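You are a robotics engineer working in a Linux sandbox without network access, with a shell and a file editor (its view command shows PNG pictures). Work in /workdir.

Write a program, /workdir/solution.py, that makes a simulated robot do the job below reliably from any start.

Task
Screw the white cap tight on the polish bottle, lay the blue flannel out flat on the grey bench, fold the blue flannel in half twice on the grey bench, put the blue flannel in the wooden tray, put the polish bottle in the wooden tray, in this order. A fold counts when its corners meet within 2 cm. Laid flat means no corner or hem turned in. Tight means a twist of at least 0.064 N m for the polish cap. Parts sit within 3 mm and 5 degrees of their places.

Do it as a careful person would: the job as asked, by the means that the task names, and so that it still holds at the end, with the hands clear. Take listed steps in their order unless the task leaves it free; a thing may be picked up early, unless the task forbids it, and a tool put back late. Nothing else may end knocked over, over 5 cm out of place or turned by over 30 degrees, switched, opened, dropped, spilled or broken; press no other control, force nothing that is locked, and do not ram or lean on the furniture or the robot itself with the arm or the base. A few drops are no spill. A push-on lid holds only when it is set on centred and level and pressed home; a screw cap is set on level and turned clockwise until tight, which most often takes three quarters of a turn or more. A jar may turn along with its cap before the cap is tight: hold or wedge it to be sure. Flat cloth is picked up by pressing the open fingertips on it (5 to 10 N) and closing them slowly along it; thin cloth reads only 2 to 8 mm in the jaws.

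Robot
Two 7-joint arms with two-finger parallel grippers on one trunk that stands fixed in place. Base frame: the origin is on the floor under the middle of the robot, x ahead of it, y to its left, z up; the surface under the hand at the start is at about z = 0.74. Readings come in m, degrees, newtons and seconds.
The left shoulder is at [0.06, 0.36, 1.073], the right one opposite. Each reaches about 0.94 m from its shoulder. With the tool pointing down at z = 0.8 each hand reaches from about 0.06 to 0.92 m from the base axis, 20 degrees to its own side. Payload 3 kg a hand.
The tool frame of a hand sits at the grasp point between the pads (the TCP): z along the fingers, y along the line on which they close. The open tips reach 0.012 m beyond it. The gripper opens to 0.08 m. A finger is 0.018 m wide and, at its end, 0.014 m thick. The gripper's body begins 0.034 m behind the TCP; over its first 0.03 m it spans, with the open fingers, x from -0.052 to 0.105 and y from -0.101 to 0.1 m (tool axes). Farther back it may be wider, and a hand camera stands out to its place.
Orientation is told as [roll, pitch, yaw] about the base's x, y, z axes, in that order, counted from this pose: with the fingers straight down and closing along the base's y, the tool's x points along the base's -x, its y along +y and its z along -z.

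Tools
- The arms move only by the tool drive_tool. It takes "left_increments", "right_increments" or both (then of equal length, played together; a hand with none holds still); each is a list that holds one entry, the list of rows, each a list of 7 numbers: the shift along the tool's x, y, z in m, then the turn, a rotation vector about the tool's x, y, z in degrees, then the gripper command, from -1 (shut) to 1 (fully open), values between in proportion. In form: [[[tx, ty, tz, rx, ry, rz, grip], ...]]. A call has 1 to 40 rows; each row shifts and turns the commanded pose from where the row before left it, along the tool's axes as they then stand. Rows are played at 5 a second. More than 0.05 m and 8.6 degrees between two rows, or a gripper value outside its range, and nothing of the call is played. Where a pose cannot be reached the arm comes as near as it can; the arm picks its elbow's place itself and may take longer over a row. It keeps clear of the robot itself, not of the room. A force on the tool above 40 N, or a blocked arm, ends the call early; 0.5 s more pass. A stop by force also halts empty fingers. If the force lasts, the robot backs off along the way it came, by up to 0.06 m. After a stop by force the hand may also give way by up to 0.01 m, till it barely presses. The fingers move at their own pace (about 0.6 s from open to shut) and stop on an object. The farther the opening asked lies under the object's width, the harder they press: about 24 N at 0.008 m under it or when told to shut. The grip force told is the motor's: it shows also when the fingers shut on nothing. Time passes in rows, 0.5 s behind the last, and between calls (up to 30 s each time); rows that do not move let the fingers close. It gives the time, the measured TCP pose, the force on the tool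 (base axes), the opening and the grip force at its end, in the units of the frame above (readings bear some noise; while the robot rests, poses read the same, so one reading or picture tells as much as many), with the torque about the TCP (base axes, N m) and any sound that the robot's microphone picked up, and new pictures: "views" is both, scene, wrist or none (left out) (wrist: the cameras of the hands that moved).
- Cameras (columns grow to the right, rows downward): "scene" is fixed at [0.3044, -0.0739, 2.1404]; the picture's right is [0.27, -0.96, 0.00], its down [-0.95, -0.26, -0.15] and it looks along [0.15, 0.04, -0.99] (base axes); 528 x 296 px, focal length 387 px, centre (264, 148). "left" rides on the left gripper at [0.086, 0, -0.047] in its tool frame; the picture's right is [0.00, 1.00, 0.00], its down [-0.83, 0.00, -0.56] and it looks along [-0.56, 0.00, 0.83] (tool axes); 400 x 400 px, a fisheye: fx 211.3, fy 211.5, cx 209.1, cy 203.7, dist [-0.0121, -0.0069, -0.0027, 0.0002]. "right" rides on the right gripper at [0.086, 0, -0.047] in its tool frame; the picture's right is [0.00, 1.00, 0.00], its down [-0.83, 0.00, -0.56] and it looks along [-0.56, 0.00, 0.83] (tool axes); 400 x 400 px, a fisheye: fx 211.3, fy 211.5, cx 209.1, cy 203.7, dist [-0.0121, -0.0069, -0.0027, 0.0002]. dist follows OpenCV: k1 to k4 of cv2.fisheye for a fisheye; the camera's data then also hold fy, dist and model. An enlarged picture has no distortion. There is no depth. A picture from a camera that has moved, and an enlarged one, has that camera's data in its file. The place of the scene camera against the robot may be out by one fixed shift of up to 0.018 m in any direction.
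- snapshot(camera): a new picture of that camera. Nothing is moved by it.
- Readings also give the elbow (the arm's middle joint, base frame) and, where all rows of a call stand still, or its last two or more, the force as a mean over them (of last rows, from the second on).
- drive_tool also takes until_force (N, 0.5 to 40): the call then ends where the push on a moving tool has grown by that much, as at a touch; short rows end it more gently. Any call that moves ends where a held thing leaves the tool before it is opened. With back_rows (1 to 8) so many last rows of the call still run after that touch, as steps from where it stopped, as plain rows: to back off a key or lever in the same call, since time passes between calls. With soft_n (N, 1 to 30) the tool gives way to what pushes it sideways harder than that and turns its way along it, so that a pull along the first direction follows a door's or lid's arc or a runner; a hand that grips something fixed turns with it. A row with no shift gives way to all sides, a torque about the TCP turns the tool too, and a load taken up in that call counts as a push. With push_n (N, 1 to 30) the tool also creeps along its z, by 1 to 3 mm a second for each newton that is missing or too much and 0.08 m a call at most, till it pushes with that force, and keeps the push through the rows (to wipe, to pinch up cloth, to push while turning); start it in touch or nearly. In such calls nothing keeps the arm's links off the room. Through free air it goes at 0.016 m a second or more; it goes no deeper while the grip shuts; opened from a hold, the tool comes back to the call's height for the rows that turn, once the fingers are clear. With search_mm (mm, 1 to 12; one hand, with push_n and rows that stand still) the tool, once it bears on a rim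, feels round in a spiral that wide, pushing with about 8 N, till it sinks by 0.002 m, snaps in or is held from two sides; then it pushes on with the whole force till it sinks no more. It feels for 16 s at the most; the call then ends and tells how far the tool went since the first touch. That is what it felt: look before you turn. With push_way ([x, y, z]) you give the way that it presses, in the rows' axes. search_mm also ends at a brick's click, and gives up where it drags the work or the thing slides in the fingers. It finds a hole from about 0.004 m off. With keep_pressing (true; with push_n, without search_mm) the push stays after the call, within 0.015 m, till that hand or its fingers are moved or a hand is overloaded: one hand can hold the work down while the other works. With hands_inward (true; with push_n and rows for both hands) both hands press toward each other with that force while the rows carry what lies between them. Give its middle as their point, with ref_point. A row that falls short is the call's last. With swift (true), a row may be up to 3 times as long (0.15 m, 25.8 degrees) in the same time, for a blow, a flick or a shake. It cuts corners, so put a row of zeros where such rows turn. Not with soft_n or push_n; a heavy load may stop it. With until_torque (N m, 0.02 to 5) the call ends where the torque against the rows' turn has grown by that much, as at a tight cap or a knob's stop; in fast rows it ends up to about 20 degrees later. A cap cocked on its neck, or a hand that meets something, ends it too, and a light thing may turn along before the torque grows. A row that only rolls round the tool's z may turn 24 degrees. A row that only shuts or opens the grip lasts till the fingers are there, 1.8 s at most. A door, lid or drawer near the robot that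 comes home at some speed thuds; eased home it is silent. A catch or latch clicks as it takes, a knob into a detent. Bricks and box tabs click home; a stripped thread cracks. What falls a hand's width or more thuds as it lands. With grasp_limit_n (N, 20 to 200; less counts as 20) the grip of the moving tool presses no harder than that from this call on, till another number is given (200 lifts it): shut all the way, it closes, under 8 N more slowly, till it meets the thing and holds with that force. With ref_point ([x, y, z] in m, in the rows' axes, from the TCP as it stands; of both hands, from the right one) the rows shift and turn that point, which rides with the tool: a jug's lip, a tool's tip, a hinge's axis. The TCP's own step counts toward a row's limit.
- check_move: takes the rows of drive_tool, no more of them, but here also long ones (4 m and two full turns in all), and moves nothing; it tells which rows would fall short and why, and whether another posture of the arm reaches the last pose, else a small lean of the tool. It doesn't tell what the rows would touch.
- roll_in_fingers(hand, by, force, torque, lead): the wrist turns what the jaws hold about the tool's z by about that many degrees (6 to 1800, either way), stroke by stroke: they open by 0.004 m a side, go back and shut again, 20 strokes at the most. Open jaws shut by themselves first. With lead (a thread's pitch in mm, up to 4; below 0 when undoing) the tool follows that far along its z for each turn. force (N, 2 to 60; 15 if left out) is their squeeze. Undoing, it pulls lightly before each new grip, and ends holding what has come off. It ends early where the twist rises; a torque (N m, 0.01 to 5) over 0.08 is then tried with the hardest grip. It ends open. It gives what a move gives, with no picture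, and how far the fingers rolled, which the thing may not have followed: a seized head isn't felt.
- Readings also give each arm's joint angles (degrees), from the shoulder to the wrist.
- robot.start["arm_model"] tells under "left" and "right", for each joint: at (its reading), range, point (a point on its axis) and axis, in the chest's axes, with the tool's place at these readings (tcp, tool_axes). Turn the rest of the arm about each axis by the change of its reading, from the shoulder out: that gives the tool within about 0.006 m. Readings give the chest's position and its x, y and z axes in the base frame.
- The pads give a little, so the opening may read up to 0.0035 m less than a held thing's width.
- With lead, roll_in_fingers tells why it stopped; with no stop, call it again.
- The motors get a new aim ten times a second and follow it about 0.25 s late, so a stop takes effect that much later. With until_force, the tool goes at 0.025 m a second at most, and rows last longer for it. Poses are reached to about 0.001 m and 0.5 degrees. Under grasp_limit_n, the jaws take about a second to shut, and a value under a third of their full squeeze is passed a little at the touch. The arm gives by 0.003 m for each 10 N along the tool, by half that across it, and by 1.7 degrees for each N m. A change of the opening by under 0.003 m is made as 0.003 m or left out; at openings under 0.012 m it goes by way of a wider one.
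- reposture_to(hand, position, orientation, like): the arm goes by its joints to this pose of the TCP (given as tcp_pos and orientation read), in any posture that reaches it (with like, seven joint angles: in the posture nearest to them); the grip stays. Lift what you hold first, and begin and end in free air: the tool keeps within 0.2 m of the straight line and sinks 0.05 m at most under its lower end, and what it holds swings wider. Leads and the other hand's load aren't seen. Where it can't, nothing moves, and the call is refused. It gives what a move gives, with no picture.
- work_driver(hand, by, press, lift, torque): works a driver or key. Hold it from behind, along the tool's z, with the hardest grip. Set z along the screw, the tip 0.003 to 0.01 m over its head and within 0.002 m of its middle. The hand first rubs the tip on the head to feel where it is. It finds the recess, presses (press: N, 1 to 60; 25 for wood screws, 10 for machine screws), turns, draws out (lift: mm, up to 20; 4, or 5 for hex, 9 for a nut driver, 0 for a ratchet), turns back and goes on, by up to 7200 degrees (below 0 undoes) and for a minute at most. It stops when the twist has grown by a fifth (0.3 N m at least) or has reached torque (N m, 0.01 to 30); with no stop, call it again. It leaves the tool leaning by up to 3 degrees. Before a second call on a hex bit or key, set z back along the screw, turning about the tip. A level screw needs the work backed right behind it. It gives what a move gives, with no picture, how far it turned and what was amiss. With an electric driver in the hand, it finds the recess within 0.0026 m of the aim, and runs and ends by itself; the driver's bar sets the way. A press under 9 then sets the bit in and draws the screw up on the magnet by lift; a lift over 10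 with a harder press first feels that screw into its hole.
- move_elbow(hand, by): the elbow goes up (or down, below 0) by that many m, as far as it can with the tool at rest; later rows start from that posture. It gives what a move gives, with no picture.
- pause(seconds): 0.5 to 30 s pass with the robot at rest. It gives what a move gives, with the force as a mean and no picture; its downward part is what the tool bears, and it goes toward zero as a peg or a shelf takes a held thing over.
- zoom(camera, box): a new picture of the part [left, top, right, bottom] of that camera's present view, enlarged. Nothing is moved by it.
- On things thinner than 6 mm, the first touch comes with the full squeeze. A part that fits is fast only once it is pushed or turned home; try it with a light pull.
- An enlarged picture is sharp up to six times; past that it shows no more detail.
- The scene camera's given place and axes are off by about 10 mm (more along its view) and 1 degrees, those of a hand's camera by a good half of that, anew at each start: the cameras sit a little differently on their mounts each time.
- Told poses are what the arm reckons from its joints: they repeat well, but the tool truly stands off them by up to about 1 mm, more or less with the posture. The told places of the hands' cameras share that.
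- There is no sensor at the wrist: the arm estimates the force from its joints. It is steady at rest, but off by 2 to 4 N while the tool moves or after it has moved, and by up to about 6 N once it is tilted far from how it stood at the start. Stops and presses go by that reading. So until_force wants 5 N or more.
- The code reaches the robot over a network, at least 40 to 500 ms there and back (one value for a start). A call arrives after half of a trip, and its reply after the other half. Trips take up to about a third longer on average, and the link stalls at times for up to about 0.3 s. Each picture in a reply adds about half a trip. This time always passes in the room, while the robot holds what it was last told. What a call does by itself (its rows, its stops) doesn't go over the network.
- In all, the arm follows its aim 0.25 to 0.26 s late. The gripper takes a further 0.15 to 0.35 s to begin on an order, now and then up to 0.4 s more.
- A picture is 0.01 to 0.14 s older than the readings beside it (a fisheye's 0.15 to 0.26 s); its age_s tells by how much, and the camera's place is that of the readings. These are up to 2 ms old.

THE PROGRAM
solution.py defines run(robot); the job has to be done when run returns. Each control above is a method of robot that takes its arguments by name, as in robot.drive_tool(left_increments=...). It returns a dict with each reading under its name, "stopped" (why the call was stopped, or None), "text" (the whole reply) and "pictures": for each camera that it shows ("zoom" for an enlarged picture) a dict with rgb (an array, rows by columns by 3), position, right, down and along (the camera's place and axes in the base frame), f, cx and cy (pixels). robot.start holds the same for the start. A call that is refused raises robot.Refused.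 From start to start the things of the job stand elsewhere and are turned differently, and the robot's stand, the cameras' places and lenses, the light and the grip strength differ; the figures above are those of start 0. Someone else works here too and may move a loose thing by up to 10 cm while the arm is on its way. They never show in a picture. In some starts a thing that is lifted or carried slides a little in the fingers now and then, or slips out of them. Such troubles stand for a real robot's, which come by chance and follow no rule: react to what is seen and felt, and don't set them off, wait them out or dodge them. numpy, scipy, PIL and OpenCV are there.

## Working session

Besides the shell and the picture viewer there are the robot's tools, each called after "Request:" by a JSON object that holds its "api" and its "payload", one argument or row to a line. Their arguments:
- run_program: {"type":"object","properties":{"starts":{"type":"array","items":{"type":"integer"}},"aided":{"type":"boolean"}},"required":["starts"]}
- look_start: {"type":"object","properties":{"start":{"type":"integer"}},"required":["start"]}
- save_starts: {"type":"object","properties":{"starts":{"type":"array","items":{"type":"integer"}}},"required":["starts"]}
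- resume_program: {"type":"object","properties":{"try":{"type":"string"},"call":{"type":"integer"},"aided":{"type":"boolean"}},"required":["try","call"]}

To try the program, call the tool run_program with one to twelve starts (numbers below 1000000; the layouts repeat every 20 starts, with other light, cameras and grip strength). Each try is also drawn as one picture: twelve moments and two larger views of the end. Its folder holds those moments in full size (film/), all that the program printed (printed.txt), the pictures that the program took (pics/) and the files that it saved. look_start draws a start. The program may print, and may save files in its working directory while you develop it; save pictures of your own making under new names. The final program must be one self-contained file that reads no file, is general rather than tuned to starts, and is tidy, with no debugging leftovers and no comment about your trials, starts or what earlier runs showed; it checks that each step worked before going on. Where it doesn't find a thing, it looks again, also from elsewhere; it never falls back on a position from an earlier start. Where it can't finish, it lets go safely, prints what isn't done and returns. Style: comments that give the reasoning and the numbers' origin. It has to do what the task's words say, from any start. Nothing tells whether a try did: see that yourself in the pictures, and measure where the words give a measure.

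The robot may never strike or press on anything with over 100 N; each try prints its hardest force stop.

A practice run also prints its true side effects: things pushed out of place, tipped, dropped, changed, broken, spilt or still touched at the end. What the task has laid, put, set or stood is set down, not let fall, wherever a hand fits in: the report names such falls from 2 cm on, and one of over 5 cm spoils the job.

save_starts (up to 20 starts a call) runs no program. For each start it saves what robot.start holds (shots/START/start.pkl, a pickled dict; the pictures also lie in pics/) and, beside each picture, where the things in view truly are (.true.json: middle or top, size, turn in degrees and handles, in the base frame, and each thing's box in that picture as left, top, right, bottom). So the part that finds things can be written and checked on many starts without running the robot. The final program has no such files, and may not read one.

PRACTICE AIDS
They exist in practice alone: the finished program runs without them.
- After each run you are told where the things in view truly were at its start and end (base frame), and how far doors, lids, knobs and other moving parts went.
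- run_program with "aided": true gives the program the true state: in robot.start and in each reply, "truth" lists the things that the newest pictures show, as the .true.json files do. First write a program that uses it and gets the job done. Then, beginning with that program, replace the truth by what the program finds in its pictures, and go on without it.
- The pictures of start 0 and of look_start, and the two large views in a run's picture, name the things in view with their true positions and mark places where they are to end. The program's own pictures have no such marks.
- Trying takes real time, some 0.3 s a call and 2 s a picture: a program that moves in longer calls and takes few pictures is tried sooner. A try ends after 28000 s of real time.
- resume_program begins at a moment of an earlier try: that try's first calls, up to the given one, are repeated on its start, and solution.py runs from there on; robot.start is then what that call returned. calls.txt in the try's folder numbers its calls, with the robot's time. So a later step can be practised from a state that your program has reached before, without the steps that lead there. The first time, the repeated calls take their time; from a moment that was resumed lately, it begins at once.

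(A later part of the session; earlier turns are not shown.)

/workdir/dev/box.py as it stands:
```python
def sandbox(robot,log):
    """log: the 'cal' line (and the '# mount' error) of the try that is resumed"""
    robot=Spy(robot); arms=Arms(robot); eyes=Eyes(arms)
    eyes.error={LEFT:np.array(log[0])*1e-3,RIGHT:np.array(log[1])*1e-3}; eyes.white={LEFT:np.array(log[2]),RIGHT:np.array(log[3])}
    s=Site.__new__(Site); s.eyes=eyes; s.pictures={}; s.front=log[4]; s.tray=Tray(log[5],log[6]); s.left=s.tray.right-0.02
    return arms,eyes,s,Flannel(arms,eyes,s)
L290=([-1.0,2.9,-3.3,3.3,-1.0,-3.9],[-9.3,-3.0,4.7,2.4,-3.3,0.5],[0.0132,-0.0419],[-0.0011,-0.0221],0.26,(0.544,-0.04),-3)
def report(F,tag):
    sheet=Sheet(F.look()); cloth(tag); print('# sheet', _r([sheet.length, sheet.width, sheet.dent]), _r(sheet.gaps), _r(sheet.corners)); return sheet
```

Request:
{"api": "run_program", "payload": {
  "starts": [960,961,962,963,965,966,968,969,971,972,973,976],
  "aided": true
}}

```text
start 960: the program ran to its end; ended at 399 s after 183 calls; force stops 0; side effects: none; picture: runs/060_start960/film.png
truly, at the start (base frame, m): polish bottle middle [0.394, -0.174, 0.792], turned -141.0 degrees; polish cap middle [0.394, -0.019, 0.748], turned 93.0 degrees; blue flannel middle [0.525, -0.335, 0.76], its own corners [[0.427, -0.298, 0.741], [0.526, -0.342, 0.741], [0.657, -0.385, 0.745], [0.472, -0.205, 0.742]], 30% lying open; grey bench top [0.745, 0.118, 0.74], turned -90.0 degrees; care tray top [0.637, -0.014, 0.745], turned -102.0 degrees; white power plug middle [0.463, 0.181, 0.745], turned -168.0 degrees; black power plug middle [0.513, 0.188, 0.745], turned -170.0 degrees; wooden tray middle [0.637, -0.014, 0.752], turned -102.0 degrees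; orange patch plug middle [0.413, 0.222, 0.746], turned -160.0 degrees; white power lead middle [0.463, 0.29, 0.742]; orange patch lead middle [0.413, 0.325, 0.743]; blue patch plug middle [0.363, 0.305, 0.746], turned -162.0 degrees; black power lead middle [0.513, 0.34, 0.742]
truly, at the end (base frame, m): polish bottle middle [0.753, 0.011, 0.797], turned 7.0 degrees; polish cap middle [0.753, 0.011, 0.845], turned -162.0 degrees; blue flannel middle [0.601, -0.011, 0.749], its own corners [[0.677, -0.108, 0.747], [0.673, -0.106, 0.758], [0.696, -0.074, 0.757], [0.67, -0.105, 0.746]], 27% lying open; grey bench top [0.745, 0.118, 0.74], turned -90.0 degrees; care tray top [0.637, -0.014, 0.745], turned -102.0 degrees; wooden tray middle [0.637, -0.014, 0.752], turned -102.0 degrees; black power plug middle [0.513, 0.188, 0.745], turned -170.0 degrees; red wire reel middle [1.065, -0.015, 0.765], turned -90.0 degrees; tailpiece middle [0.675, -0.765, 0.747], turned -94.0 degrees; white power plug middle [0.463, 0.181, 0.745], turned -168.0 degrees

start 961: the program ran to its end; ended at 314 s after 133 calls; force stops 0; side effects: none; picture: runs/060_start961/film.png
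truly, at the start (base frame, m): polish bottle middle [0.41, 0.143, 0.792], turned 175.0 degrees; polish cap middle [0.323, -0.166, 0.748], turned -79.0 degrees; blue flannel middle [0.58, -0.366, 0.763], its own corners [[0.465, -0.386, 0.742], [0.584, -0.436, 0.741], [0.711, -0.37, 0.742], [0.541, -0.248, 0.742]], 26% lying open; grey bench top [0.745, 0.118, 0.74], turned -90.0 degrees; care tray top [0.617, 0.022, 0.745], turned -88.0 degrees; black power plug middle [0.513, 0.188, 0.745], turned -170.0 degrees; white power plug middle [0.463, 0.181, 0.745], turned -168.0 degrees; white power lead middle [0.463, 0.29, 0.742]; orange patch plug middle [0.413, 0.222, 0.746], turned -160.0 degrees; black power lead middle [0.513, 0.34, 0.742]; wooden tray middle [0.617, 0.022, 0.752], turned -88.0 degrees; orange patch lead middle [0.413, 0.325, 0.743]; blue patch plug middle [0.363, 0.305, 0.746], turned -162.0 degrees; white power plug middle [0.463, 0.399, 0.745], turned -167.0 degrees; orange patch plug middle [0.413, 0.428, 0.746], turned -160.0 degrees; pedalboard middle [0.656, 0.485, 0.78], turned -90.0 degrees
truly, at the end (base frame, m): polish bottle middle [0.416, 0.139, 0.792], turned -36.0 degrees; polish cap middle [0.416, 0.139, 0.84], turned 25.0 degrees; blue flannel middle [0.502, -0.236, 0.742], its own corners [[0.66, -0.139, 0.742], [0.345, -0.151, 0.744], [0.339, -0.15, 0.741], [0.653, -0.141, 0.741]], 51% lying open; grey bench top [0.745, 0.118, 0.74], turned -90.0 degrees; care tray top [0.617, 0.022, 0.745], turned -88.0 degrees; wooden tray middle [0.617, 0.022, 0.752], turned -88.0 degrees; white power plug middle [0.463, 0.181, 0.745], turned -168.0 degrees; black power plug middle [0.513, 0.188, 0.745], turned -170.0 degrees; orange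 patch plug middle [0.413, 0.222, 0.746], turned -160.0 degrees

start 962: the program ran to its end; ended at 364 s after 156 calls; force stops 0; side effects: none; picture: runs/060_start962/film.png
truly, at the start (base frame, m): polish bottle middle [0.516, -0.016, 0.792], turned 176.0 degrees; polish cap middle [0.501, 0.063, 0.748], turned 168.0 degrees; blue flannel middle [0.626, -0.328, 0.762], its own corners [[0.529, -0.381, 0.741], [0.64, -0.357, 0.741], [0.775, -0.292, 0.741], [0.554, -0.227, 0.741]], 30% lying open; grey bench top [0.795, 0.168, 0.74], turned -90.0 degrees; care tray top [0.748, 0.082, 0.745], turned -91.0 degrees; black power plug middle [0.563, 0.238, 0.745], turned -170.0 degrees; white power plug middle [0.513, 0.231, 0.745], turned -168.0 degrees; wooden tray middle [0.748, 0.082, 0.752], turned -91.0 degrees; orange patch plug middle [0.463, 0.272, 0.746], turned -160.0 degrees; white power lead middle [0.513, 0.34, 0.742]; black power lead middle [0.563, 0.39, 0.742]; orange patch lead middle [0.463, 0.375, 0.743]; blue patch plug middle [0.413, 0.355, 0.746], turned -162.0 degrees; white power plug middle [0.513, 0.449, 0.745], turned -167.0 degrees; orange patch plug middle [0.463, 0.478, 0.746], turned -160.0 degrees
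truly, at the end (base frame, m): polish bottle middle [0.474, 0.169, 0.792], turned 154.0 degrees; polish cap middle [0.474, 0.169, 0.84], turned -86.0 degrees; blue flannel middle [0.529, -0.171, 0.742], its own corners [[0.689, -0.077, 0.752], [0.373, -0.081, 0.744], [0.367, -0.081, 0.741], [0.684, -0.082, 0.741]], 51% lying open; grey bench top [0.795, 0.168, 0.74], turned -90.0 degrees; care tray top [0.748, 0.082, 0.745], turned -91.0 degrees; blue patch plug middle [0.413, 0.355, 0.746], turned -162.0 degrees; orange patch plug middle [0.463, 0.478, 0.746], turned -160.0 degrees; orange patch lead middle [0.463, 0.375, 0.743]; blue patch lead middle [0.413, 0.535, 0.743]; white power lead middle [0.513, 0.34, 0.742]; orange patch plug middle [0.463, 0.272, 0.746], turned -160.0 degrees; black power lead middle [0.563, 0.39, 0.742]; orange patch plug middle [0.463, 0.592, 0.746], turned -160.0 degrees; blue patch plug middle [0.413, 0.715, 0.746], turned -162.0 degrees; orange patch lead middle [0.463, 0.695, 0.743]; black power lead middle [0.513, 0.68, 0.742]

start 963: the program ran to its end; ended at 336 s after 153 calls; force stops 0; side effects: none; picture: runs/060_start963/film.png
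truly, at the start (base frame, m): polish bottle middle [0.44, 0.304, 0.792], turned -131.0 degrees; polish cap middle [0.459, -0.03, 0.748], turned -88.0 degrees; blue flannel middle [0.628, -0.258, 0.763], its own corners [[0.536, -0.249, 0.741], [0.633, -0.281, 0.741], [0.773, -0.258, 0.741], [0.571, -0.128, 0.742]], 29% lying open; grey bench top [0.845, 0.218, 0.74], turned -90.0 degrees; care tray top [0.712, 0.104, 0.745], turned -87.0 degrees; black power plug middle [0.613, 0.288, 0.745], turned -170.0 degrees; white power plug middle [0.563, 0.281, 0.745], turned -168.0 degrees; orange patch plug middle [0.513, 0.322, 0.746], turned -160.0 degrees; white power lead middle [0.563, 0.39, 0.742]; black power lead middle [0.613, 0.44, 0.742]; orange patch lead middle [0.513, 0.425, 0.743]; blue patch plug middle [0.463, 0.405, 0.746], turned -162.0 degrees; white power plug middle [0.563, 0.499, 0.745], turned -167.0 degrees; orange patch plug middle [0.513, 0.528, 0.746], turned -160.0 degrees; wooden tray middle [0.712, 0.104, 0.752], turned -87.0 degrees; black power plug middle [0.563, 0.578, 0.745], turned -170.0 degrees
truly, at the end (base frame, m): polish bottle middle [0.446, 0.302, 0.792], turned 25.0 degrees; polish cap middle [0.446, 0.302, 0.84], turned 29.0 degrees; blue flannel middle [0.58, -0.155, 0.742], its own corners [[0.723, -0.038, 0.753], [0.41, -0.09, 0.745], [0.405, -0.094, 0.741], [0.715, -0.043, 0.741]], 51% lying open; grey bench top [0.845, 0.218, 0.74], turned -90.0 degrees; care tray top [0.712, 0.104, 0.745], turned -87.0 degrees; wooden tray middle [0.712, 0.104, 0.752], turned -87.0 degrees

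start 965: the program ran to its end; ended at 306 s after 124 calls; force stops 4, the hardest at 40 N; side effects: none; picture: runs/060_start965/film.png
truly, at the start (base frame, m): polish bottle middle [0.4, 0.237, 0.792], turned 36.0 degrees; polish cap middle [0.41, 0.013, 0.748], turned 6.0 degrees; blue flannel middle [0.506, -0.22, 0.761], its own corners [[0.414, -0.228, 0.741], [0.495, -0.26, 0.741], [0.653, -0.213, 0.742], [0.443, -0.087, 0.741]], 26% lying open; grey bench top [0.695, 0.268, 0.74], turned -90.0 degrees; care tray top [0.633, 0.154, 0.745], turned -90.0 degrees; black power plug middle [0.463, 0.338, 0.745], turned -170.0 degrees; white power plug middle [0.413, 0.331, 0.745], turned -168.0 degrees; orange patch plug middle [0.363, 0.372, 0.746], turned -160.0 degrees; white power lead middle [0.413, 0.44, 0.742]; black power lead middle [0.463, 0.49, 0.742]; orange patch lead middle [0.363, 0.475, 0.743]; wooden tray middle [0.633, 0.154, 0.752], turned -90.0 degrees; blue patch plug middle [0.313, 0.455, 0.746], turned -162.0 degrees; white power plug middle [0.413, 0.549, 0.745], turned -167.0 degrees; orange patch plug middle [0.363, 0.578, 0.746], turned -160.0 degrees
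truly, at the end (base frame, m): polish bottle middle [0.389, 0.23, 0.792], turned -27.0 degrees; polish cap middle [0.389, 0.23, 0.84], turned -98.0 degrees; blue flannel middle [0.495, -0.309, 0.757], its own corners [[0.403, -0.266, 0.741], [0.473, -0.335, 0.741], [0.667, -0.305, 0.743], [0.444, -0.182, 0.741]], 28% lying open; grey bench top [0.695, 0.268, 0.74], turned -90.0 degrees; care tray top [0.633, 0.154, 0.745], turned -90.0 degrees; white power plug middle [0.413, 0.331, 0.745], turned -168.0 degrees; orange patch plug middle [0.363, 0.372, 0.746], turned -160.0 degrees; black power plug middle [0.463, 0.338, 0.745], turned -170.0 degrees; white power lead middle [0.413, 0.44, 0.742]; orange patch lead middle [0.363, 0.475, 0.743]; blue patch plug middle [0.313, 0.455, 0.746], turned -162.0 degrees; black power lead middle [0.463, 0.49, 0.742]; tailpiece middle [0.625, -0.615, 0.747], turned -94.0 degrees; white power plug middle [0.413, 0.549, 0.745], turned -167.0 degrees; saddle bridge middle [0.625, -0.68, 0.746], turned -85.0 degrees; orange patch plug middle [0.363, 0.578, 0.746], turned -160.0 degrees

start 966: the program ran to its end; ended at 113 s after 54 calls; force stops 1, the hardest at 40 N; side effects: none; picture: runs/060_start966/film.png
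truly, at the start (base frame, m): polish bottle middle [0.388, -0.249, 0.792], turned -69.0 degrees; polish cap middle [0.295, 0.136, 0.748], turned -64.0 degrees; blue flannel middle [0.446, -0.411, 0.761], its own corners [[0.353, -0.383, 0.741], [0.434, -0.452, 0.741], [0.58, -0.476, 0.741], [0.445, -0.323, 0.742]], 27% lying open; grey bench top [0.695, 0.068, 0.74], turned -90.0 degrees; care tray top [0.507, -0.062, 0.745], turned -84.0 degrees; wooden tray middle [0.507, -0.062, 0.752], turned -84.0 degrees; black power plug middle [0.463, 0.138, 0.745], turned -170.0 degrees; white power plug middle [0.413, 0.131, 0.745], turned -168.0 degrees; orange patch plug middle [0.363, 0.172, 0.746], turned -160.0 degrees
truly, at the end (base frame, m): polish bottle middle [0.389, -0.229, 0.792], turned 176.0 degrees; polish cap middle [0.361, -0.361, 0.753], turned -112.0 degrees; blue flannel middle [0.447, -0.411, 0.761], its own corners [[0.348, -0.392, 0.741], [0.434, -0.452, 0.741], [0.58, -0.476, 0.741], [0.451, -0.324, 0.742]], 27% lying open; grey bench top [0.695, 0.068, 0.74], turned -90.0 degrees; care tray top [0.507, -0.062, 0.745], turned -84.0 degrees; wooden tray middle [0.507, -0.062, 0.752], turned -84.0 degrees; tailpiece middle [0.625, -0.815, 0.747], turned -94.0 degrees

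start 968: the program ran to its end; ended at 322 s after 142 calls; force stops 5, the hardest at 40 N; side effects: none; picture: runs/060_start968/film.png
truly, at the start (base frame, m): polish bottle middle [0.403, 0.234, 0.792], turned 45.0 degrees; polish cap middle [0.438, 0.05, 0.748], turned -119.0 degrees; blue flannel middle [0.472, -0.076, 0.764], its own corners [[0.365, -0.058, 0.741], [0.463, -0.117, 0.745], [0.582, -0.109, 0.741], [0.419, 0.05, 0.759]], 26% lying open; grey bench top [0.695, 0.368, 0.74], turned -90.0 degrees; care tray top [0.619, 0.265, 0.745], turned -88.0 degrees; white power plug middle [0.413, 0.431, 0.745], turned -168.0 degrees; black power plug middle [0.463, 0.438, 0.745], turned -170.0 degrees; orange patch plug middle [0.363, 0.472, 0.746], turned -160.0 degrees; white power lead middle [0.413, 0.54, 0.742]; wooden tray middle [0.619, 0.265, 0.752], turned -88.0 degrees; orange patch lead middle [0.363, 0.575, 0.743]; black power lead middle [0.463, 0.59, 0.742]; blue patch plug middle [0.313, 0.555, 0.746], turned -162.0 degrees; white power plug middle [0.413, 0.649, 0.745], turned -167.0 degrees; orange patch plug middle [0.363, 0.678, 0.746], turned -160.0 degrees
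truly, at the end (base frame, m): polish bottle middle [0.4, 0.242, 0.792], turned -36.0 degrees; polish cap middle [0.414, 0.178, 0.748], turned -133.0 degrees; blue flannel middle [0.465, -0.223, 0.752], its own corners [[0.36, -0.19, 0.741], [0.449, -0.253, 0.741], [0.634, -0.197, 0.741], [0.396, -0.097, 0.742]], 33% lying open; grey bench top [0.695, 0.368, 0.74], turned -90.0 degrees; care tray top [0.619, 0.265, 0.745], turned -88.0 degrees; white power plug middle [0.413, 0.431, 0.745], turned -168.0 degrees; orange patch plug middle [0.363, 0.472, 0.746], turned -160.0 degrees; black power plug middle [0.463, 0.438, 0.745], turned -170.0 degrees; white power lead middle [0.413, 0.54, 0.742]; blue patch plug middle [0.313, 0.555, 0.746], turned -162.0 degrees; orange patch lead middle [0.363, 0.575, 0.743]; black power lead middle [0.463, 0.59, 0.742]; orange patch plug middle [0.363, 0.678, 0.746], turned -160.0 degrees; wooden tray middle [0.619, 0.265, 0.752], turned -88.0 degrees; tailpiece middle [0.625, -0.515, 0.747], turned -94.0 degrees; blue patch lead middle [0.313, 0.735, 0.743]

start 969: the program ran to its end; ended at 317 s after 127 calls; force stops 0; side effects: none; picture: runs/060_start969/film.png
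truly, at the start (base frame, m): polish bottle middle [0.487, 0.132, 0.792], turned -23.0 degrees; polish cap middle [0.476, 0.044, 0.748], turned -137.0 degrees; blue flannel middle [0.569, -0.316, 0.759], its own corners [[0.478, -0.305, 0.741], [0.571, -0.332, 0.741], [0.723, -0.343, 0.741], [0.52, -0.197, 0.744]], 30% lying open; grey bench top [0.795, 0.168, 0.74], turned -90.0 degrees; care tray top [0.721, 0.029, 0.745], turned -92.0 degrees; white power plug middle [0.513, 0.231, 0.745], turned -168.0 degrees; black power plug middle [0.563, 0.238, 0.745], turned -170.0 degrees; orange patch plug middle [0.463, 0.272, 0.746], turned -160.0 degrees; white power lead middle [0.513, 0.34, 0.742]; wooden tray middle [0.721, 0.029, 0.752], turned -92.0 degrees; blue patch plug middle [0.413, 0.355, 0.746], turned -162.0 degrees; orange patch lead middle [0.463, 0.375, 0.743]; black power lead middle [0.563, 0.39, 0.742]
truly, at the end (base frame, m): polish bottle middle [0.492, 0.127, 0.792], turned 135.0 degrees; polish cap middle [0.492, 0.127, 0.84], turned -134.0 degrees; blue flannel middle [0.531, -0.227, 0.741], its own corners [[0.692, -0.131, 0.743], [0.376, -0.137, 0.744], [0.367, -0.139, 0.741], [0.685, -0.137, 0.741]], 51% lying open; grey bench top [0.795, 0.168, 0.74], turned -90.0 degrees; care tray top [0.721, 0.029, 0.745], turned -92.0 degrees; wooden tray middle [0.721, 0.029, 0.752], turned -92.0 degrees; white power plug middle [0.513, 0.231, 0.745], turned -168.0 degrees; black power plug middle [0.563, 0.238, 0.745], turned -170.0 degrees; orange patch plug middle [0.463, 0.272, 0.746], turned -160.0 degrees

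start 971: the program ran to its end; ended at 463 s after 237 calls; force stops 0; side effects: none; picture: runs/060_start971/film.png
truly, at the start (base frame, m): polish bottle middle [0.545, -0.062, 0.792], turned 104.0 degrees; polish cap middle [0.501, 0.181, 0.748], turned 133.0 degrees; blue flannel middle [0.633, -0.283, 0.763], its own corners [[0.533, -0.324, 0.741], [0.627, -0.351, 0.742], [0.698, -0.316, 0.786], [0.608, -0.183, 0.741]], 24% lying open; grey bench top [0.845, 0.218, 0.74], turned -90.0 degrees; care tray top [0.766, 0.106, 0.745], turned -79.0 degrees; black power plug middle [0.613, 0.288, 0.745], turned -170.0 degrees; white power plug middle [0.563, 0.281, 0.745], turned -168.0 degrees; orange patch plug middle [0.513, 0.322, 0.746], turned -160.0 degrees; white power lead middle [0.563, 0.39, 0.742]; wooden tray middle [0.766, 0.106, 0.752], turned -79.0 degrees; black power lead middle [0.613, 0.44, 0.742]; orange patch lead middle [0.513, 0.425, 0.743]; blue patch plug middle [0.463, 0.405, 0.746], turned -162.0 degrees; white power plug middle [0.563, 0.499, 0.745], turned -167.0 degrees; orange patch plug middle [0.513, 0.528, 0.746], turned -160.0 degrees
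truly, at the end (base frame, m): polish bottle middle [0.498, 0.161, 0.792], turned -109.0 degrees; polish cap middle [0.498, 0.161, 0.84], turned -174.0 degrees; blue flannel middle [0.681, -0.252, 0.745], its own corners [[0.577, -0.178, 0.741], [0.625, -0.056, 0.753], [0.547, -0.399, 0.741], [0.808, -0.394, 0.753]], 60% lying open; grey bench top [0.845, 0.218, 0.74], turned -90.0 degrees; care tray top [0.766, 0.106, 0.745], turned -79.0 degrees; blue patch plug middle [0.463, 0.405, 0.746], turned -162.0 degrees; orange patch lead middle [0.513, 0.425, 0.743]; orange patch plug middle [0.513, 0.322, 0.746], turned -160.0 degrees; orange patch plug middle [0.513, 0.528, 0.746], turned -160.0 degrees; blue patch lead middle [0.463, 0.585, 0.743]; white power lead middle [0.563, 0.39, 0.742]; white power plug middle [0.563, 0.499, 0.745], turned -167.0 degrees; white power plug middle [0.563, 0.281, 0.745], turned -168.0 degrees; black power lead middle [0.613, 0.44, 0.742]; black power plug middle [0.563, 0.578, 0.745], turned -170.0 degrees; orange patch plug middle [0.513, 0.642, 0.746], turned -160.0 degrees

start 972: the program ran to its end; ended at 632 s after 296 calls; force stops 0; side effects: none; picture: runs/060_start972/film.png
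truly, at the start (base frame, m): polish bottle middle [0.501, 0.05, 0.792], turned -123.0 degrees; polish cap middle [0.529, -0.101, 0.748], turned -112.0 degrees; blue flannel middle [0.675, -0.376, 0.76], its own corners [[0.578, -0.386, 0.741], [0.66, -0.435, 0.752], [0.844, -0.366, 0.741], [0.605, -0.249, 0.741]], 31% lying open; grey bench top [0.845, 0.118, 0.74], turned -90.0 degrees; care tray top [0.751, 0.013, 0.745], turned -85.0 degrees; white power plug middle [0.563, 0.181, 0.745], turned -168.0 degrees; orange patch plug middle [0.513, 0.222, 0.746], turned -160.0 degrees; black power plug middle [0.613, 0.188, 0.745], turned -170.0 degrees; white power lead middle [0.563, 0.29, 0.742]; blue patch plug middle [0.463, 0.305, 0.746], turned -162.0 degrees; orange patch lead middle [0.513, 0.325, 0.743]; black power lead middle [0.613, 0.34, 0.742]; wooden tray middle [0.751, 0.013, 0.752], turned -85.0 degrees; white power plug middle [0.563, 0.399, 0.745], turned -167.0 degrees
truly, at the end (base frame, m): polish bottle middle [0.521, 0.062, 0.792], turned 104.0 degrees; polish cap middle [0.457, 0.003, 0.748], turned 134.0 degrees; blue flannel middle [0.668, -0.489, 0.755], its own corners [[0.576, -0.444, 0.741], [0.642, -0.545, 0.748], [0.862, -0.451, 0.741], [0.589, -0.385, 0.741]], 34% lying open; grey bench top [0.845, 0.118, 0.74], turned -90.0 degrees; care tray top [0.751, 0.013, 0.745], turned -85.0 degrees; blue patch lead middle [0.463, 0.485, 0.743]; orange patch plug middle [0.513, 0.428, 0.746], turned -160.0 degrees; blue patch plug middle [0.463, 0.305, 0.746], turned -162.0 degrees; orange patch lead middle [0.513, 0.325, 0.743]; white power plug middle [0.563, 0.399, 0.745], turned -167.0 degrees; orange patch plug middle [0.513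, 0.542, 0.746], turned -160.0 degrees; black power plug middle [0.563, 0.478, 0.745], turned -170.0 degrees; white power lead middle [0.563, 0.29, 0.742]; orange patch plug middle [0.513, 0.222, 0.746], turned -160.0 degrees; black power plug middle [0.613, 0.492, 0.745], turned -170.0 degrees; black power lead middle [0.613, 0.34, 0.742]

start 973: the program ran to its end; ended at 561 s after 268 calls; force stops 0; side effects: none; picture: runs/060_start973/film.png
truly, at the start (base frame, m): polish bottle middle [0.458, 0.246, 0.792], turned 60.0 degrees; polish cap middle [0.437, -0.029, 0.748], turned 97.0 degrees; blue flannel middle [0.611, -0.256, 0.762], its own corners [[0.509, -0.25, 0.741], [0.598, -0.299, 0.741], [0.744, -0.275, 0.742], [0.568, -0.139, 0.742]], 26% lying open; grey bench top [0.845, 0.218, 0.74], turned -90.0 degrees; care tray top [0.723, 0.083, 0.745], turned -85.0 degrees; orange patch plug middle [0.513, 0.322, 0.746], turned -160.0 degrees; white power plug middle [0.563, 0.281, 0.745], turned -168.0 degrees; black power plug middle [0.613, 0.288, 0.745], turned -170.0 degrees; white power lead middle [0.563, 0.39, 0.742]; orange patch lead middle [0.513, 0.425, 0.743]; blue patch plug middle [0.463, 0.405, 0.746], turned -162.0 degrees; black power lead middle [0.613, 0.44, 0.742]; white power plug middle [0.563, 0.499, 0.745], turned -167.0 degrees; orange patch plug middle [0.513, 0.528, 0.746], turned -160.0 degrees; black power plug middle [0.563, 0.578, 0.745], turned -170.0 degrees
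truly, at the end (base frame, m): polish bottle middle [0.825, 0.141, 0.797], turned -142.0 degrees; polish cap middle [0.825, 0.141, 0.845], turned -151.0 degrees; blue flannel middle [0.682, 0.059, 0.749], its own corners [[0.603, -0.006, 0.746], [0.6, 0.002, 0.764], [0.607, -0.036, 0.759], [0.597, -0.03, 0.755]], 27% lying open; grey bench top [0.845, 0.218, 0.74], turned -90.0 degrees; care tray top [0.723, 0.083, 0.745], turned -85.0 degrees; wooden tray middle [0.723, 0.083, 0.752], turned -85.0 degrees; black power plug middle [0.613, 0.288, 0.745], turned -170.0 degrees; white power plug middle [0.563, 0.281, 0.745], turned -168.0 degrees

start 976: the program ran to its end; ended at 340 s after 147 calls; force stops 0; side effects: none; picture: runs/060_start976/film.png
truly, at the start (base frame, m): polish bottle middle [0.49, 0.028, 0.792], turned -33.0 degrees; polish cap middle [0.463, -0.165, 0.748], turned 167.0 degrees; blue flannel middle [0.707, -0.456, 0.761], its own corners [[0.611, -0.439, 0.741], [0.69, -0.506, 0.741], [0.854, -0.495, 0.741], [0.699, -0.363, 0.741]], 30% lying open; grey bench top [0.845, 0.018, 0.74], turned -90.0 degrees; care tray top [0.701, -0.092, 0.745], turned -92.0 degrees; orange patch plug middle [0.513, 0.122, 0.746], turned -160.0 degrees; white power plug middle [0.563, 0.081, 0.745], turned -168.0 degrees; blue patch plug middle [0.463, 0.205, 0.746], turned -162.0 degrees; orange patch lead middle [0.513, 0.225, 0.743]; black power plug middle [0.613, 0.088, 0.745], turned -170.0 degrees; white power lead middle [0.563, 0.19, 0.742]; black power lead middle [0.613, 0.24, 0.742]; orange patch plug middle [0.513, 0.328, 0.746], turned -160.0 degrees; white power plug middle [0.563, 0.299, 0.745], turned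 -167.0 degrees
truly, at the end (base frame, m): polish bottle middle [0.49, 0.028, 0.792], turned -33.0 degrees; polish cap middle [0.435, -0.203, 0.748], turned 91.0 degrees; blue flannel middle [0.7, -0.563, 0.753], its own corners [[0.613, -0.46, 0.755], [0.661, -0.581, 0.741], [0.859, -0.644, 0.741], [0.689, -0.457, 0.741]], 33% lying open; grey bench top [0.845, 0.018, 0.74], turned -90.0 degrees; care tray top [0.701, -0.092, 0.745], turned -92.0 degrees; blue patch lead middle [0.463, 0.385, 0.743]; orange patch plug middle [0.513, 0.442, 0.746], turned -160.0 degrees; blue patch plug middle [0.463, 0.565, 0.746], turned -162.0 degrees; orange patch plug middle [0.513, 0.328, 0.746], turned -160.0 degrees; orange patch lead middle [0.513, 0.545, 0.743]; black power plug middle [0.563, 0.378, 0.745], turned -170.0 degrees; black power lead middle [0.563, 0.53, 0.742]; white power plug middle [0.563, 0.299, 0.745], turned -167.0 degrees; blue patch plug middle [0.463, 0.205, 0.746], turned -162.0 degrees; black power plug middle [0.613, 0.392, 0.745], turned -170.0 degrees; white power plug middle [0.613, 0.471, 0.745], turned -168.0 degrees
```

```bash
cd /workdir && wc -l src/*.py dev/hook.py && cat src/f_job.py && cat dev/hook.py && cat dev/mk.sh
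```

```text
  205 src/a_motion.py
  365 src/b_vision.py
   96 src/c_eyes.py
  529 src/d_cloth.py
  247 src/e_bottle.py
   31 src/f_job.py
   39 dev/hook.py
 1512 total


# ---------------------------------------------------------------- the job

def run(robot):
    arms = Arms(robot)
    eyes = Eyes(arms)
    undone = ["screw the cap on", "lay the flannel flat", "fold the flannel twice",
              "put the flannel in the tray", "put the bottle in the tray"]
    try:
        site = Site(eyes)
        print('cal', {h: _r(1000 * e, 1) for h, e in eyes.error.items()}, eyes.white, 'site', site.front, site.left, _r(site.tray.middle), bearing(site.tray.along))  # DEV
        flannel = Flannel(arms, eyes, site)
        bottle = Bottle(arms, eyes, site, flannel)
        bottle.close()
        undone.pop(0)
        bottle.stand_aside()
        sheet = flannel.spread()
        undone.pop(0)
        sheet = flannel.fold(sheet)
        undone.pop(0)
        outline = flannel.into_tray(sheet)
        undone.pop(0)
        bottle.into_tray(outline)
        undone.pop(0)
    except Failed as trouble:
        print("FAILED", trouble)
    for hand in HANDS:
        arms.go({hand: [(moved(arms.pose[hand], z=max(arms.pose[hand][2], 0.95)), 0.08)]})
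    if undone:
        print("Not done:", "; ".join(undone))

import time as _time, pickle as _pickle, os as _os, sys as _sys
_L=[]; _D=[]; TRUTH={}
def print(*a):
    _L.append(" ".join(str(x) for x in a)); open("log.txt","w").write("\n".join(_L)+"\n")
def _r(v,n=3): return np.round(np.asarray(v,float),n).tolist()
def _see(r):
    for t in r.get('truth') or []: TRUTH[t['name']]=t
def cloth(tag=''):
    f=TRUTH.get('blue flannel')
    if not f: return None
    C=np.array(f['own_corners'])
    print('S',tag,C.tolist(),f['lies_open'],f['top_z'],'sides',[round(float(np.linalg.norm(C[i]-C[(i+1)%4])),3) for i in range(4)]); return C
def things(tag):
    c,b=TRUTH.get('polish cap'),TRUTH.get('polish bottle')
    if c and b: print('T',tag,'cap',c['centre'],c['tilt'],'bot',b['centre'],b['tilt'],'rel',(c['yaw']-b['yaw'])%360)
def keep(tag,*things):
    _D.append((tag,things,dict(TRUTH))); _pickle.dump(_D,open('keep.pkl','wb'))
class Spy:
    def __init__(s,robot): s.r=robot; s.start=robot.start; s.Refused=robot.Refused; s.n=0; s.t=robot.start.get('time_s',0); _see(robot.start)
    def __getattr__(s,name):
        def call(**kw):
            t0=_time.time(); r=getattr(s.r,name)(**kw); s.n+=1; _see(r)
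            for k,p in (r.get('pictures') or {}).items(): cv2.imwrite('c%03d_%s.jpg'%(s.n,k),p['rgb'][:,:,::-1],[1,92])
            f=_sys._getframe(1)
            while f.f_code.co_name in('go','must','can','note'): f=f.f_back
            tag='%d %s:%s'%(s.n,f.f_code.co_name,f.f_lineno)
            ex=' | '.join(l for l in r['text'].split('\n') if not l.startswith(('left_','right_','chest','time_s','left joints','right joints','stopped','stops so far')))
            if name=='check_move': print(tag,'check',ex[:200])
            elif 'time_s' in r and 'left_tcp_pos' in r:
                hs=[h for h in HANDS if h+'_increments' in kw or kw.get('hand')==h] or HANDS
                print(tag,'t%.0f+%.1f(%.0f)'%(r['time_s'],r['time_s']-s.t,_time.time()-t0),*['%s%s%s w%.1f F%s'%(h[0],_r(r[h+'_tcp_pos']),np.round(r[h+'_orientation']).astype(int).tolist(),1000*r[h+'_width'],np.round(r[h+'_contact_force']).astype(int).tolist()) for h in hs],(r['stopped'] or '')[:110],ex[:220]); s.t=r['time_s']
            return r
        return call
import re as _re
START=int((_re.findall(r"start(\d+)",_os.getcwd()) or [0])[-1])
def RUN(): return int(_re.findall(r"(\d+)_start",_os.getcwd())[-1]) if '_start' in _os.getcwd() else int(_os.environ.get('N',48))
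V=dict(zhang=0.82,zedge=0.78,zdrag=0.765,span=0.044,over=-0.005,tilt=3,inset=0.024,sinset=0.022,slean=14,clean=0,zrel=0.775,inward=0.003,short=0.005,pitch=0,wipe=0.763,tspan=0.034)
_run=run
cd /workdir; cat src/*.py dev/hook.py dev/box.py dev/exp.py > solution.py; python3 -c "import ast;ast.parse(open('solution.py').read())"
python3 dev/names.py solution.py
```

```bash
cd /workdir && cat src/e_bottle.py
```

```text
# ---------------------------------------------------------------- the bottle

CAP_GRIP = BENCH + 0.015        # TCP height for taking the cap: the tips stay 0.003 m off the bench
SEATED = NECK + 0.005           # TCP height when the cap so held sits on the thread; it screws down 0.005 m
BODY_GRIP = BENCH + 0.079       # TCP height for the bottle: the pads under its shoulder, the palm over its cap
EYE = 0.045                     # TCP over the cap and over the neck for a last look: the same, so errors cancel


class Bottle:
    def __init__(self, arms, eyes, site, flannel):
        self.arms, self.eyes, self.site, self.flannel = arms, eyes, site, flannel
        self.xy = self.cap = None
        self.capped = False
        for hand, picture in site.pictures.items():
            middle = (site.front + 0.14, site.tray.middle[1])
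            self.xy = self.xy if self.xy is not None else self.bottle_in(picture, eyes.white[hand], middle, 0.33)
            self.cap = self.cap if self.cap is not None else self.cap_in(picture, eyes.white[hand], middle, 0.33)

    def bottle_in(self, picture, white, middle, half):
        return next(find_bottles(picture, white, middle, half, self.capped), None)

    def cap_in(self, picture, white, middle, half):
        return next((xy for xy in find_caps(picture, white, middle, half) if xy[0] > self.site.front), None)

    def search(self, finder, guess):
        """Looks from above where a thing was last, and then all along the bench's front."""
        site = self.site
        places = [np.array([site.front + 0.12, site.tray.middle[1] + y]) for y in (0, -0.2, 0.2, -0.35)]
        if guess is not None:
            places = [guess] + sorted(places, key=lambda xy: np.linalg.norm(xy - guess))
        for xy in places:
            hand = handier(xy)
            picture = self.eyes.survey(hand, xy, 0.12, 0, height=1.04)
            found = finder(picture, self.eyes.white[hand], xy, 0.2)
            keep('search', picture, self.eyes.white[hand], xy, found)  # DEV
            if found is not None:
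                return found
        return None

    def home_in(self, hand, finder, q):
        """Brings the hand to pose q and then over the thing that it sees there, which may have
        been moved meanwhile. Returns the thing's place, or None."""
        arms = self.arms
        for _ in range(3):
            if q[2] < CLEAR:
                arms.must({hand: [moved(arms.pose[hand], z=max(CLEAR, arms.pose[hand][2])), moved(q, z=CLEAR)]}, turn=8.4)
                arms.must({hand: [q]}, until_force=8, look=True)
            else:
                arms.must({hand: [q]}, turn=8.4, look=True)
            picture, white = self.eyes.picture(hand), self.eyes.white[hand]
            xy = finder(picture, white, q[:2], 0.06)
            keep('home', picture, white, q, xy)  # DEV
            if xy is None or np.linalg.norm(xy - q[:2]) < 0.012:
                return xy
            q = moved(q, xy - q[:2])
        return None

    def locate(self):
        self.xy = self.search(self.bottle_in, self.xy)
        if self.xy is None:
            raise Failed("the bottle is not to be seen")

    def release(self, hand, opening):
        """Takes the load off, since the arm would spring down by as much as it gives, and opens."""
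        arms = self.arms
        push = max(0, arms.reply[hand + "_contact_force"][2])
        arms.go({hand: [moved(arms.pose[hand], up=0.0003 * push), None]})
        arms.go({hand: [(None, opening)]})

    def take_cap(self):
        """Returns the hand that holds it."""
        arms = self.arms
        if self.xy is None:
            self.locate()
        for _ in range(3):
            if self.cap is None:
                self.cap = self.search(self.cap_in, self.xy)
            if self.cap is not None:
                break
            self.flannel.push_aside()
        else:
            raise Failed("the cap is not to be seen")
        guess, hand = self.cap, handier(self.cap, self.xy)
        arms.park(OTHER[hand])
        # near the bottle, the camera is turned away from it and the fingers stand to either side
        yaw = bearing(outward(hand, guess))
        if np.linalg.norm(self.xy - guess) < 0.16:
            yaws = (fitting_yaw(hand, guess, bearing(self.xy - guess) + off, yaw) for off in (0, 30, -30))
            yaw = next(y for y in yaws if y is not None)
        arms.must({hand: [(None, 0.046)]})
        self.cap = None
        xy = self.home_in(hand, self.cap_in, pose(guess, BENCH + CAP_HEIGHT + EYE, yaw))
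        if xy is None:
            self.cap = self.search(self.cap_in, guess)
            raise Failed("the cap is not where it was")
        arms.must({hand: [pose(xy, 0.78, yaw)]})
        arms.must({hand: [pose(xy, CAP_GRIP, yaw)]}, step=0.005, until_force=6)
        arms.must({hand: [(None, 0.0)]})
        self.check_width(hand, 2 * CAP_RADIUS)
        arms.must({hand: [pose(xy, NECK + EYE, yaw)]}, step=0.03)
        return hand

    def check_width(self, hand, width):
        if not -0.0035 < self.arms.width[hand] - width < 0.002:
            raise Failed("the jaws do not hold what they should")

    def wound_back(self, hand):
        """The yaw from which the wrist can turn 290 degrees clockwise."""
        return bearing(outward(hand, self.xy)) + 150 - 45 * SIDE[hand]

    def set_cap(self, hand):
        arms = self.arms
        for _ in range(3):
            yaw, here = self.wound_back(hand), arms.pose[hand]
            arms.must({hand: [moved(here, yaw=yaw if yaw_fits(hand, here, yaw) else yaw - 60)]}, turn=20)
            xy = self.home_in(hand, self.bottle_in, pose(self.xy, NECK + EYE, yaw))
            if xy is not None:
                break
            self.locate()
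            arms.park(OTHER[hand])
        else:
            raise Failed("the bottle's neck is not to be seen")
        self.xy = xy
        self.check_width(hand, 2 * CAP_RADIUS)
        arms.must({hand: [pose(xy, SEATED + 0.025, yaw), pose(xy, SEATED + 0.014, yaw)]}, step=0.01)
        arms.go({hand: [pose(xy, SEATED - 0.005, yaw)]}, step=0.002, until_force=5)
        things('set')  # DEV
        if arms.pose[hand][2] > SEATED + 0.003:
            arms.go({hand: [None] * 3}, push_n=10, search_mm=3)
            things('searched')  # DEV

    def turn_cap(self, hand, strokes):
        """Turns the cap clockwise while pressing the bottle onto the bench. Once the cap is at its
        stop the bottle turns along, against a friction of 26 N x 0.3 x 0.014 m = 0.11 N m at the least."""
        arms, yaw = self.arms, self.wound_back(hand)
        for push, angle in strokes:
            if arms.opening[hand] > 0:
                arms.must({hand: [moved(arms.pose[hand], yaw=yaw)]}, turn=20)
                arms.must({hand: [pose(self.xy, SEATED - 0.003, yaw), (None, 0.0)]})
            self.check_width(hand, 2 * CAP_RADIUS)
            here = arms.pose[hand]
            arms.go({hand: [None] * int(push / 4) + [moved(here, yaw=here[3] - angle)]},
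                    turn=min(20, angle / 8), push_n=push)
            things('turned')  # DEV
            self.xy = arms.pose[hand][:2]
            self.release(hand, 0.04)

    def cap_height(self, hand):
        """Feels how far the top stands over that of a cap that is screwed down."""
        arms = self.arms
        q = pose(self.xy, CAPPED + TIPS + 0.015, arms.pose[hand][3])
        arms.must({hand: [q, (None, 0.0)]})
        arms.go({hand: [moved(q, up=-0.025)]}, step=0.002, until_force=5)
        height = arms.pose[hand][2] - TIPS - CAPPED
        print('# cap height', height)  # DEV
        arms.must({hand: [q, (None, 0.04)]})
        return height

    def let_go(self):
        """Sets down what a hand still holds, and lifts both hands clear."""
        arms = self.arms
        for hand in HANDS:
            if arms.opening[hand] < 0.002 and arms.width[hand] > 0.01:
                arms.go({hand: [moved(arms.pose[hand], z=CAP_GRIP)]}, until_force=5)
                arms.go({hand: [(None, min(0.08, arms.width[hand] + 0.02))]})
            arms.go({hand: [moved(arms.pose[hand], z=max(arms.pose[hand][2], CLEAR + 0.02))]})

    def close(self):
        """Screws the cap on: it takes a turn and a half to its stop."""
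        arms = self.arms
        for _ in range(8):
            try:
                if self.capped:
                    hand = handier(self.xy)
                    arms.park(OTHER[hand])
                    arms.must({hand: [(None, 0.04)]})
                    xy = self.home_in(hand, self.bottle_in, pose(self.xy, CAPPED + EYE, self.wound_back(hand)))
                    if xy is None:
                        self.capped = False
                        continue
                    self.xy = xy
                else:
                    hand = self.take_cap()
                    self.set_cap(hand)
                    self.capped = True
                self.turn_cap(hand, [(12, 290), (12, 270), (20, 150), (26, 45)])
                if -0.002 < self.cap_height(hand) < 0.003:
                    return
            except Failed as trouble:
                print('# trouble', trouble); things('trouble')  # DEV
                self.let_go()
        raise Failed("the cap is not screwed on")

    def move(self, spot, floor):
        """Stands the capped bottle on a spot."""
        arms = self.arms
        for _ in range(5):
            try:
                hand = handier(self.xy, spot)
                arms.park(OTHER[hand])
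                # it is taken with the lean that the far end of its way needs, so that it stays upright
                far = max(self.xy, spot, key=lambda xy: np.linalg.norm(xy - SHOULDER[hand][:2]))
                q = pose(far, BODY_GRIP, bearing(outward(hand, far)))
                q = reaching(hand, q, 25)
                if q is None:
                    raise Failed("the bottle's place is out of reach")
                arms.must({hand: [(moved(arms.pose[hand], z=max(arms.pose[hand][2], CLEAR)), 0.07)]})
                xy = self.home_in(hand, self.bottle_in, moved(q, self.xy - far, z=CAPPED + EYE))
                if xy is None:
                    raise Failed("the bottle is not where it was")
                self.xy, start, end = xy, moved(q, xy - far), moved(q, spot - far, up=floor - BENCH)
                arms.must({hand: [moved(start, z=CAPPED + 0.025)]})
                arms.must({hand: [start]}, until_force=6)
                arms.must({hand: [(None, 0.0)]})
                self.check_width(hand, 2 * BOTTLE_RADIUS)
                over = BODY_GRIP + RIM - BENCH + 0.017
                arms.must({hand: [moved(start, z=over), moved(end, z=over), moved(end, up=0.02)]}, step=0.02)
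                self.xy = spot
                arms.go({hand: [moved(end, up=-0.008)]}, step=0.003, until_force=5)
                self.release(hand, 0.07)
                arms.must({hand: [moved(arms.pose[hand], z=CAPPED + EYE)]}, look=True)
                things('moved')  # DEV
                seen = self.bottle_in(self.eyes.picture(hand), self.eyes.white[hand], spot, 0.06)
                if seen is not None and np.linalg.norm(seen - spot) < 0.015:
                    return
            except Failed as trouble:
                print('# trouble', trouble); things('trouble')  # DEV
                self.let_go()
            self.locate()
        raise Failed("the bottle could not be moved")

    def stand_aside(self):
        """The left gripper needs 0.19 m beside the flannel. The strip before the tray has room."""
        site, tray = self.site, self.site.tray
        if self.xy[1] < site.left + 0.19:
            near = tray.at(-TRAY[0] / 2, 0.085)
            self.move(np.array([(site.front + near[0]) / 2, max(near[1], site.left + 0.22)]), BENCH)

    def into_tray(self, outline):
        """Stands it between the flannel, whose outline is given, and the tray's far end."""
        self.site.look_at_tray()
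        tray = self.site.tray
        last = TRAY[0] / 2 - 0.005 - BOTTLE_RADIUS
        first = min(last, tray.local(outline)[:, 0].max() + BOTTLE_RADIUS)
        self.move(tray.at(min(first + 0.025, (first + last) / 2), 0.05), FLOOR)
```

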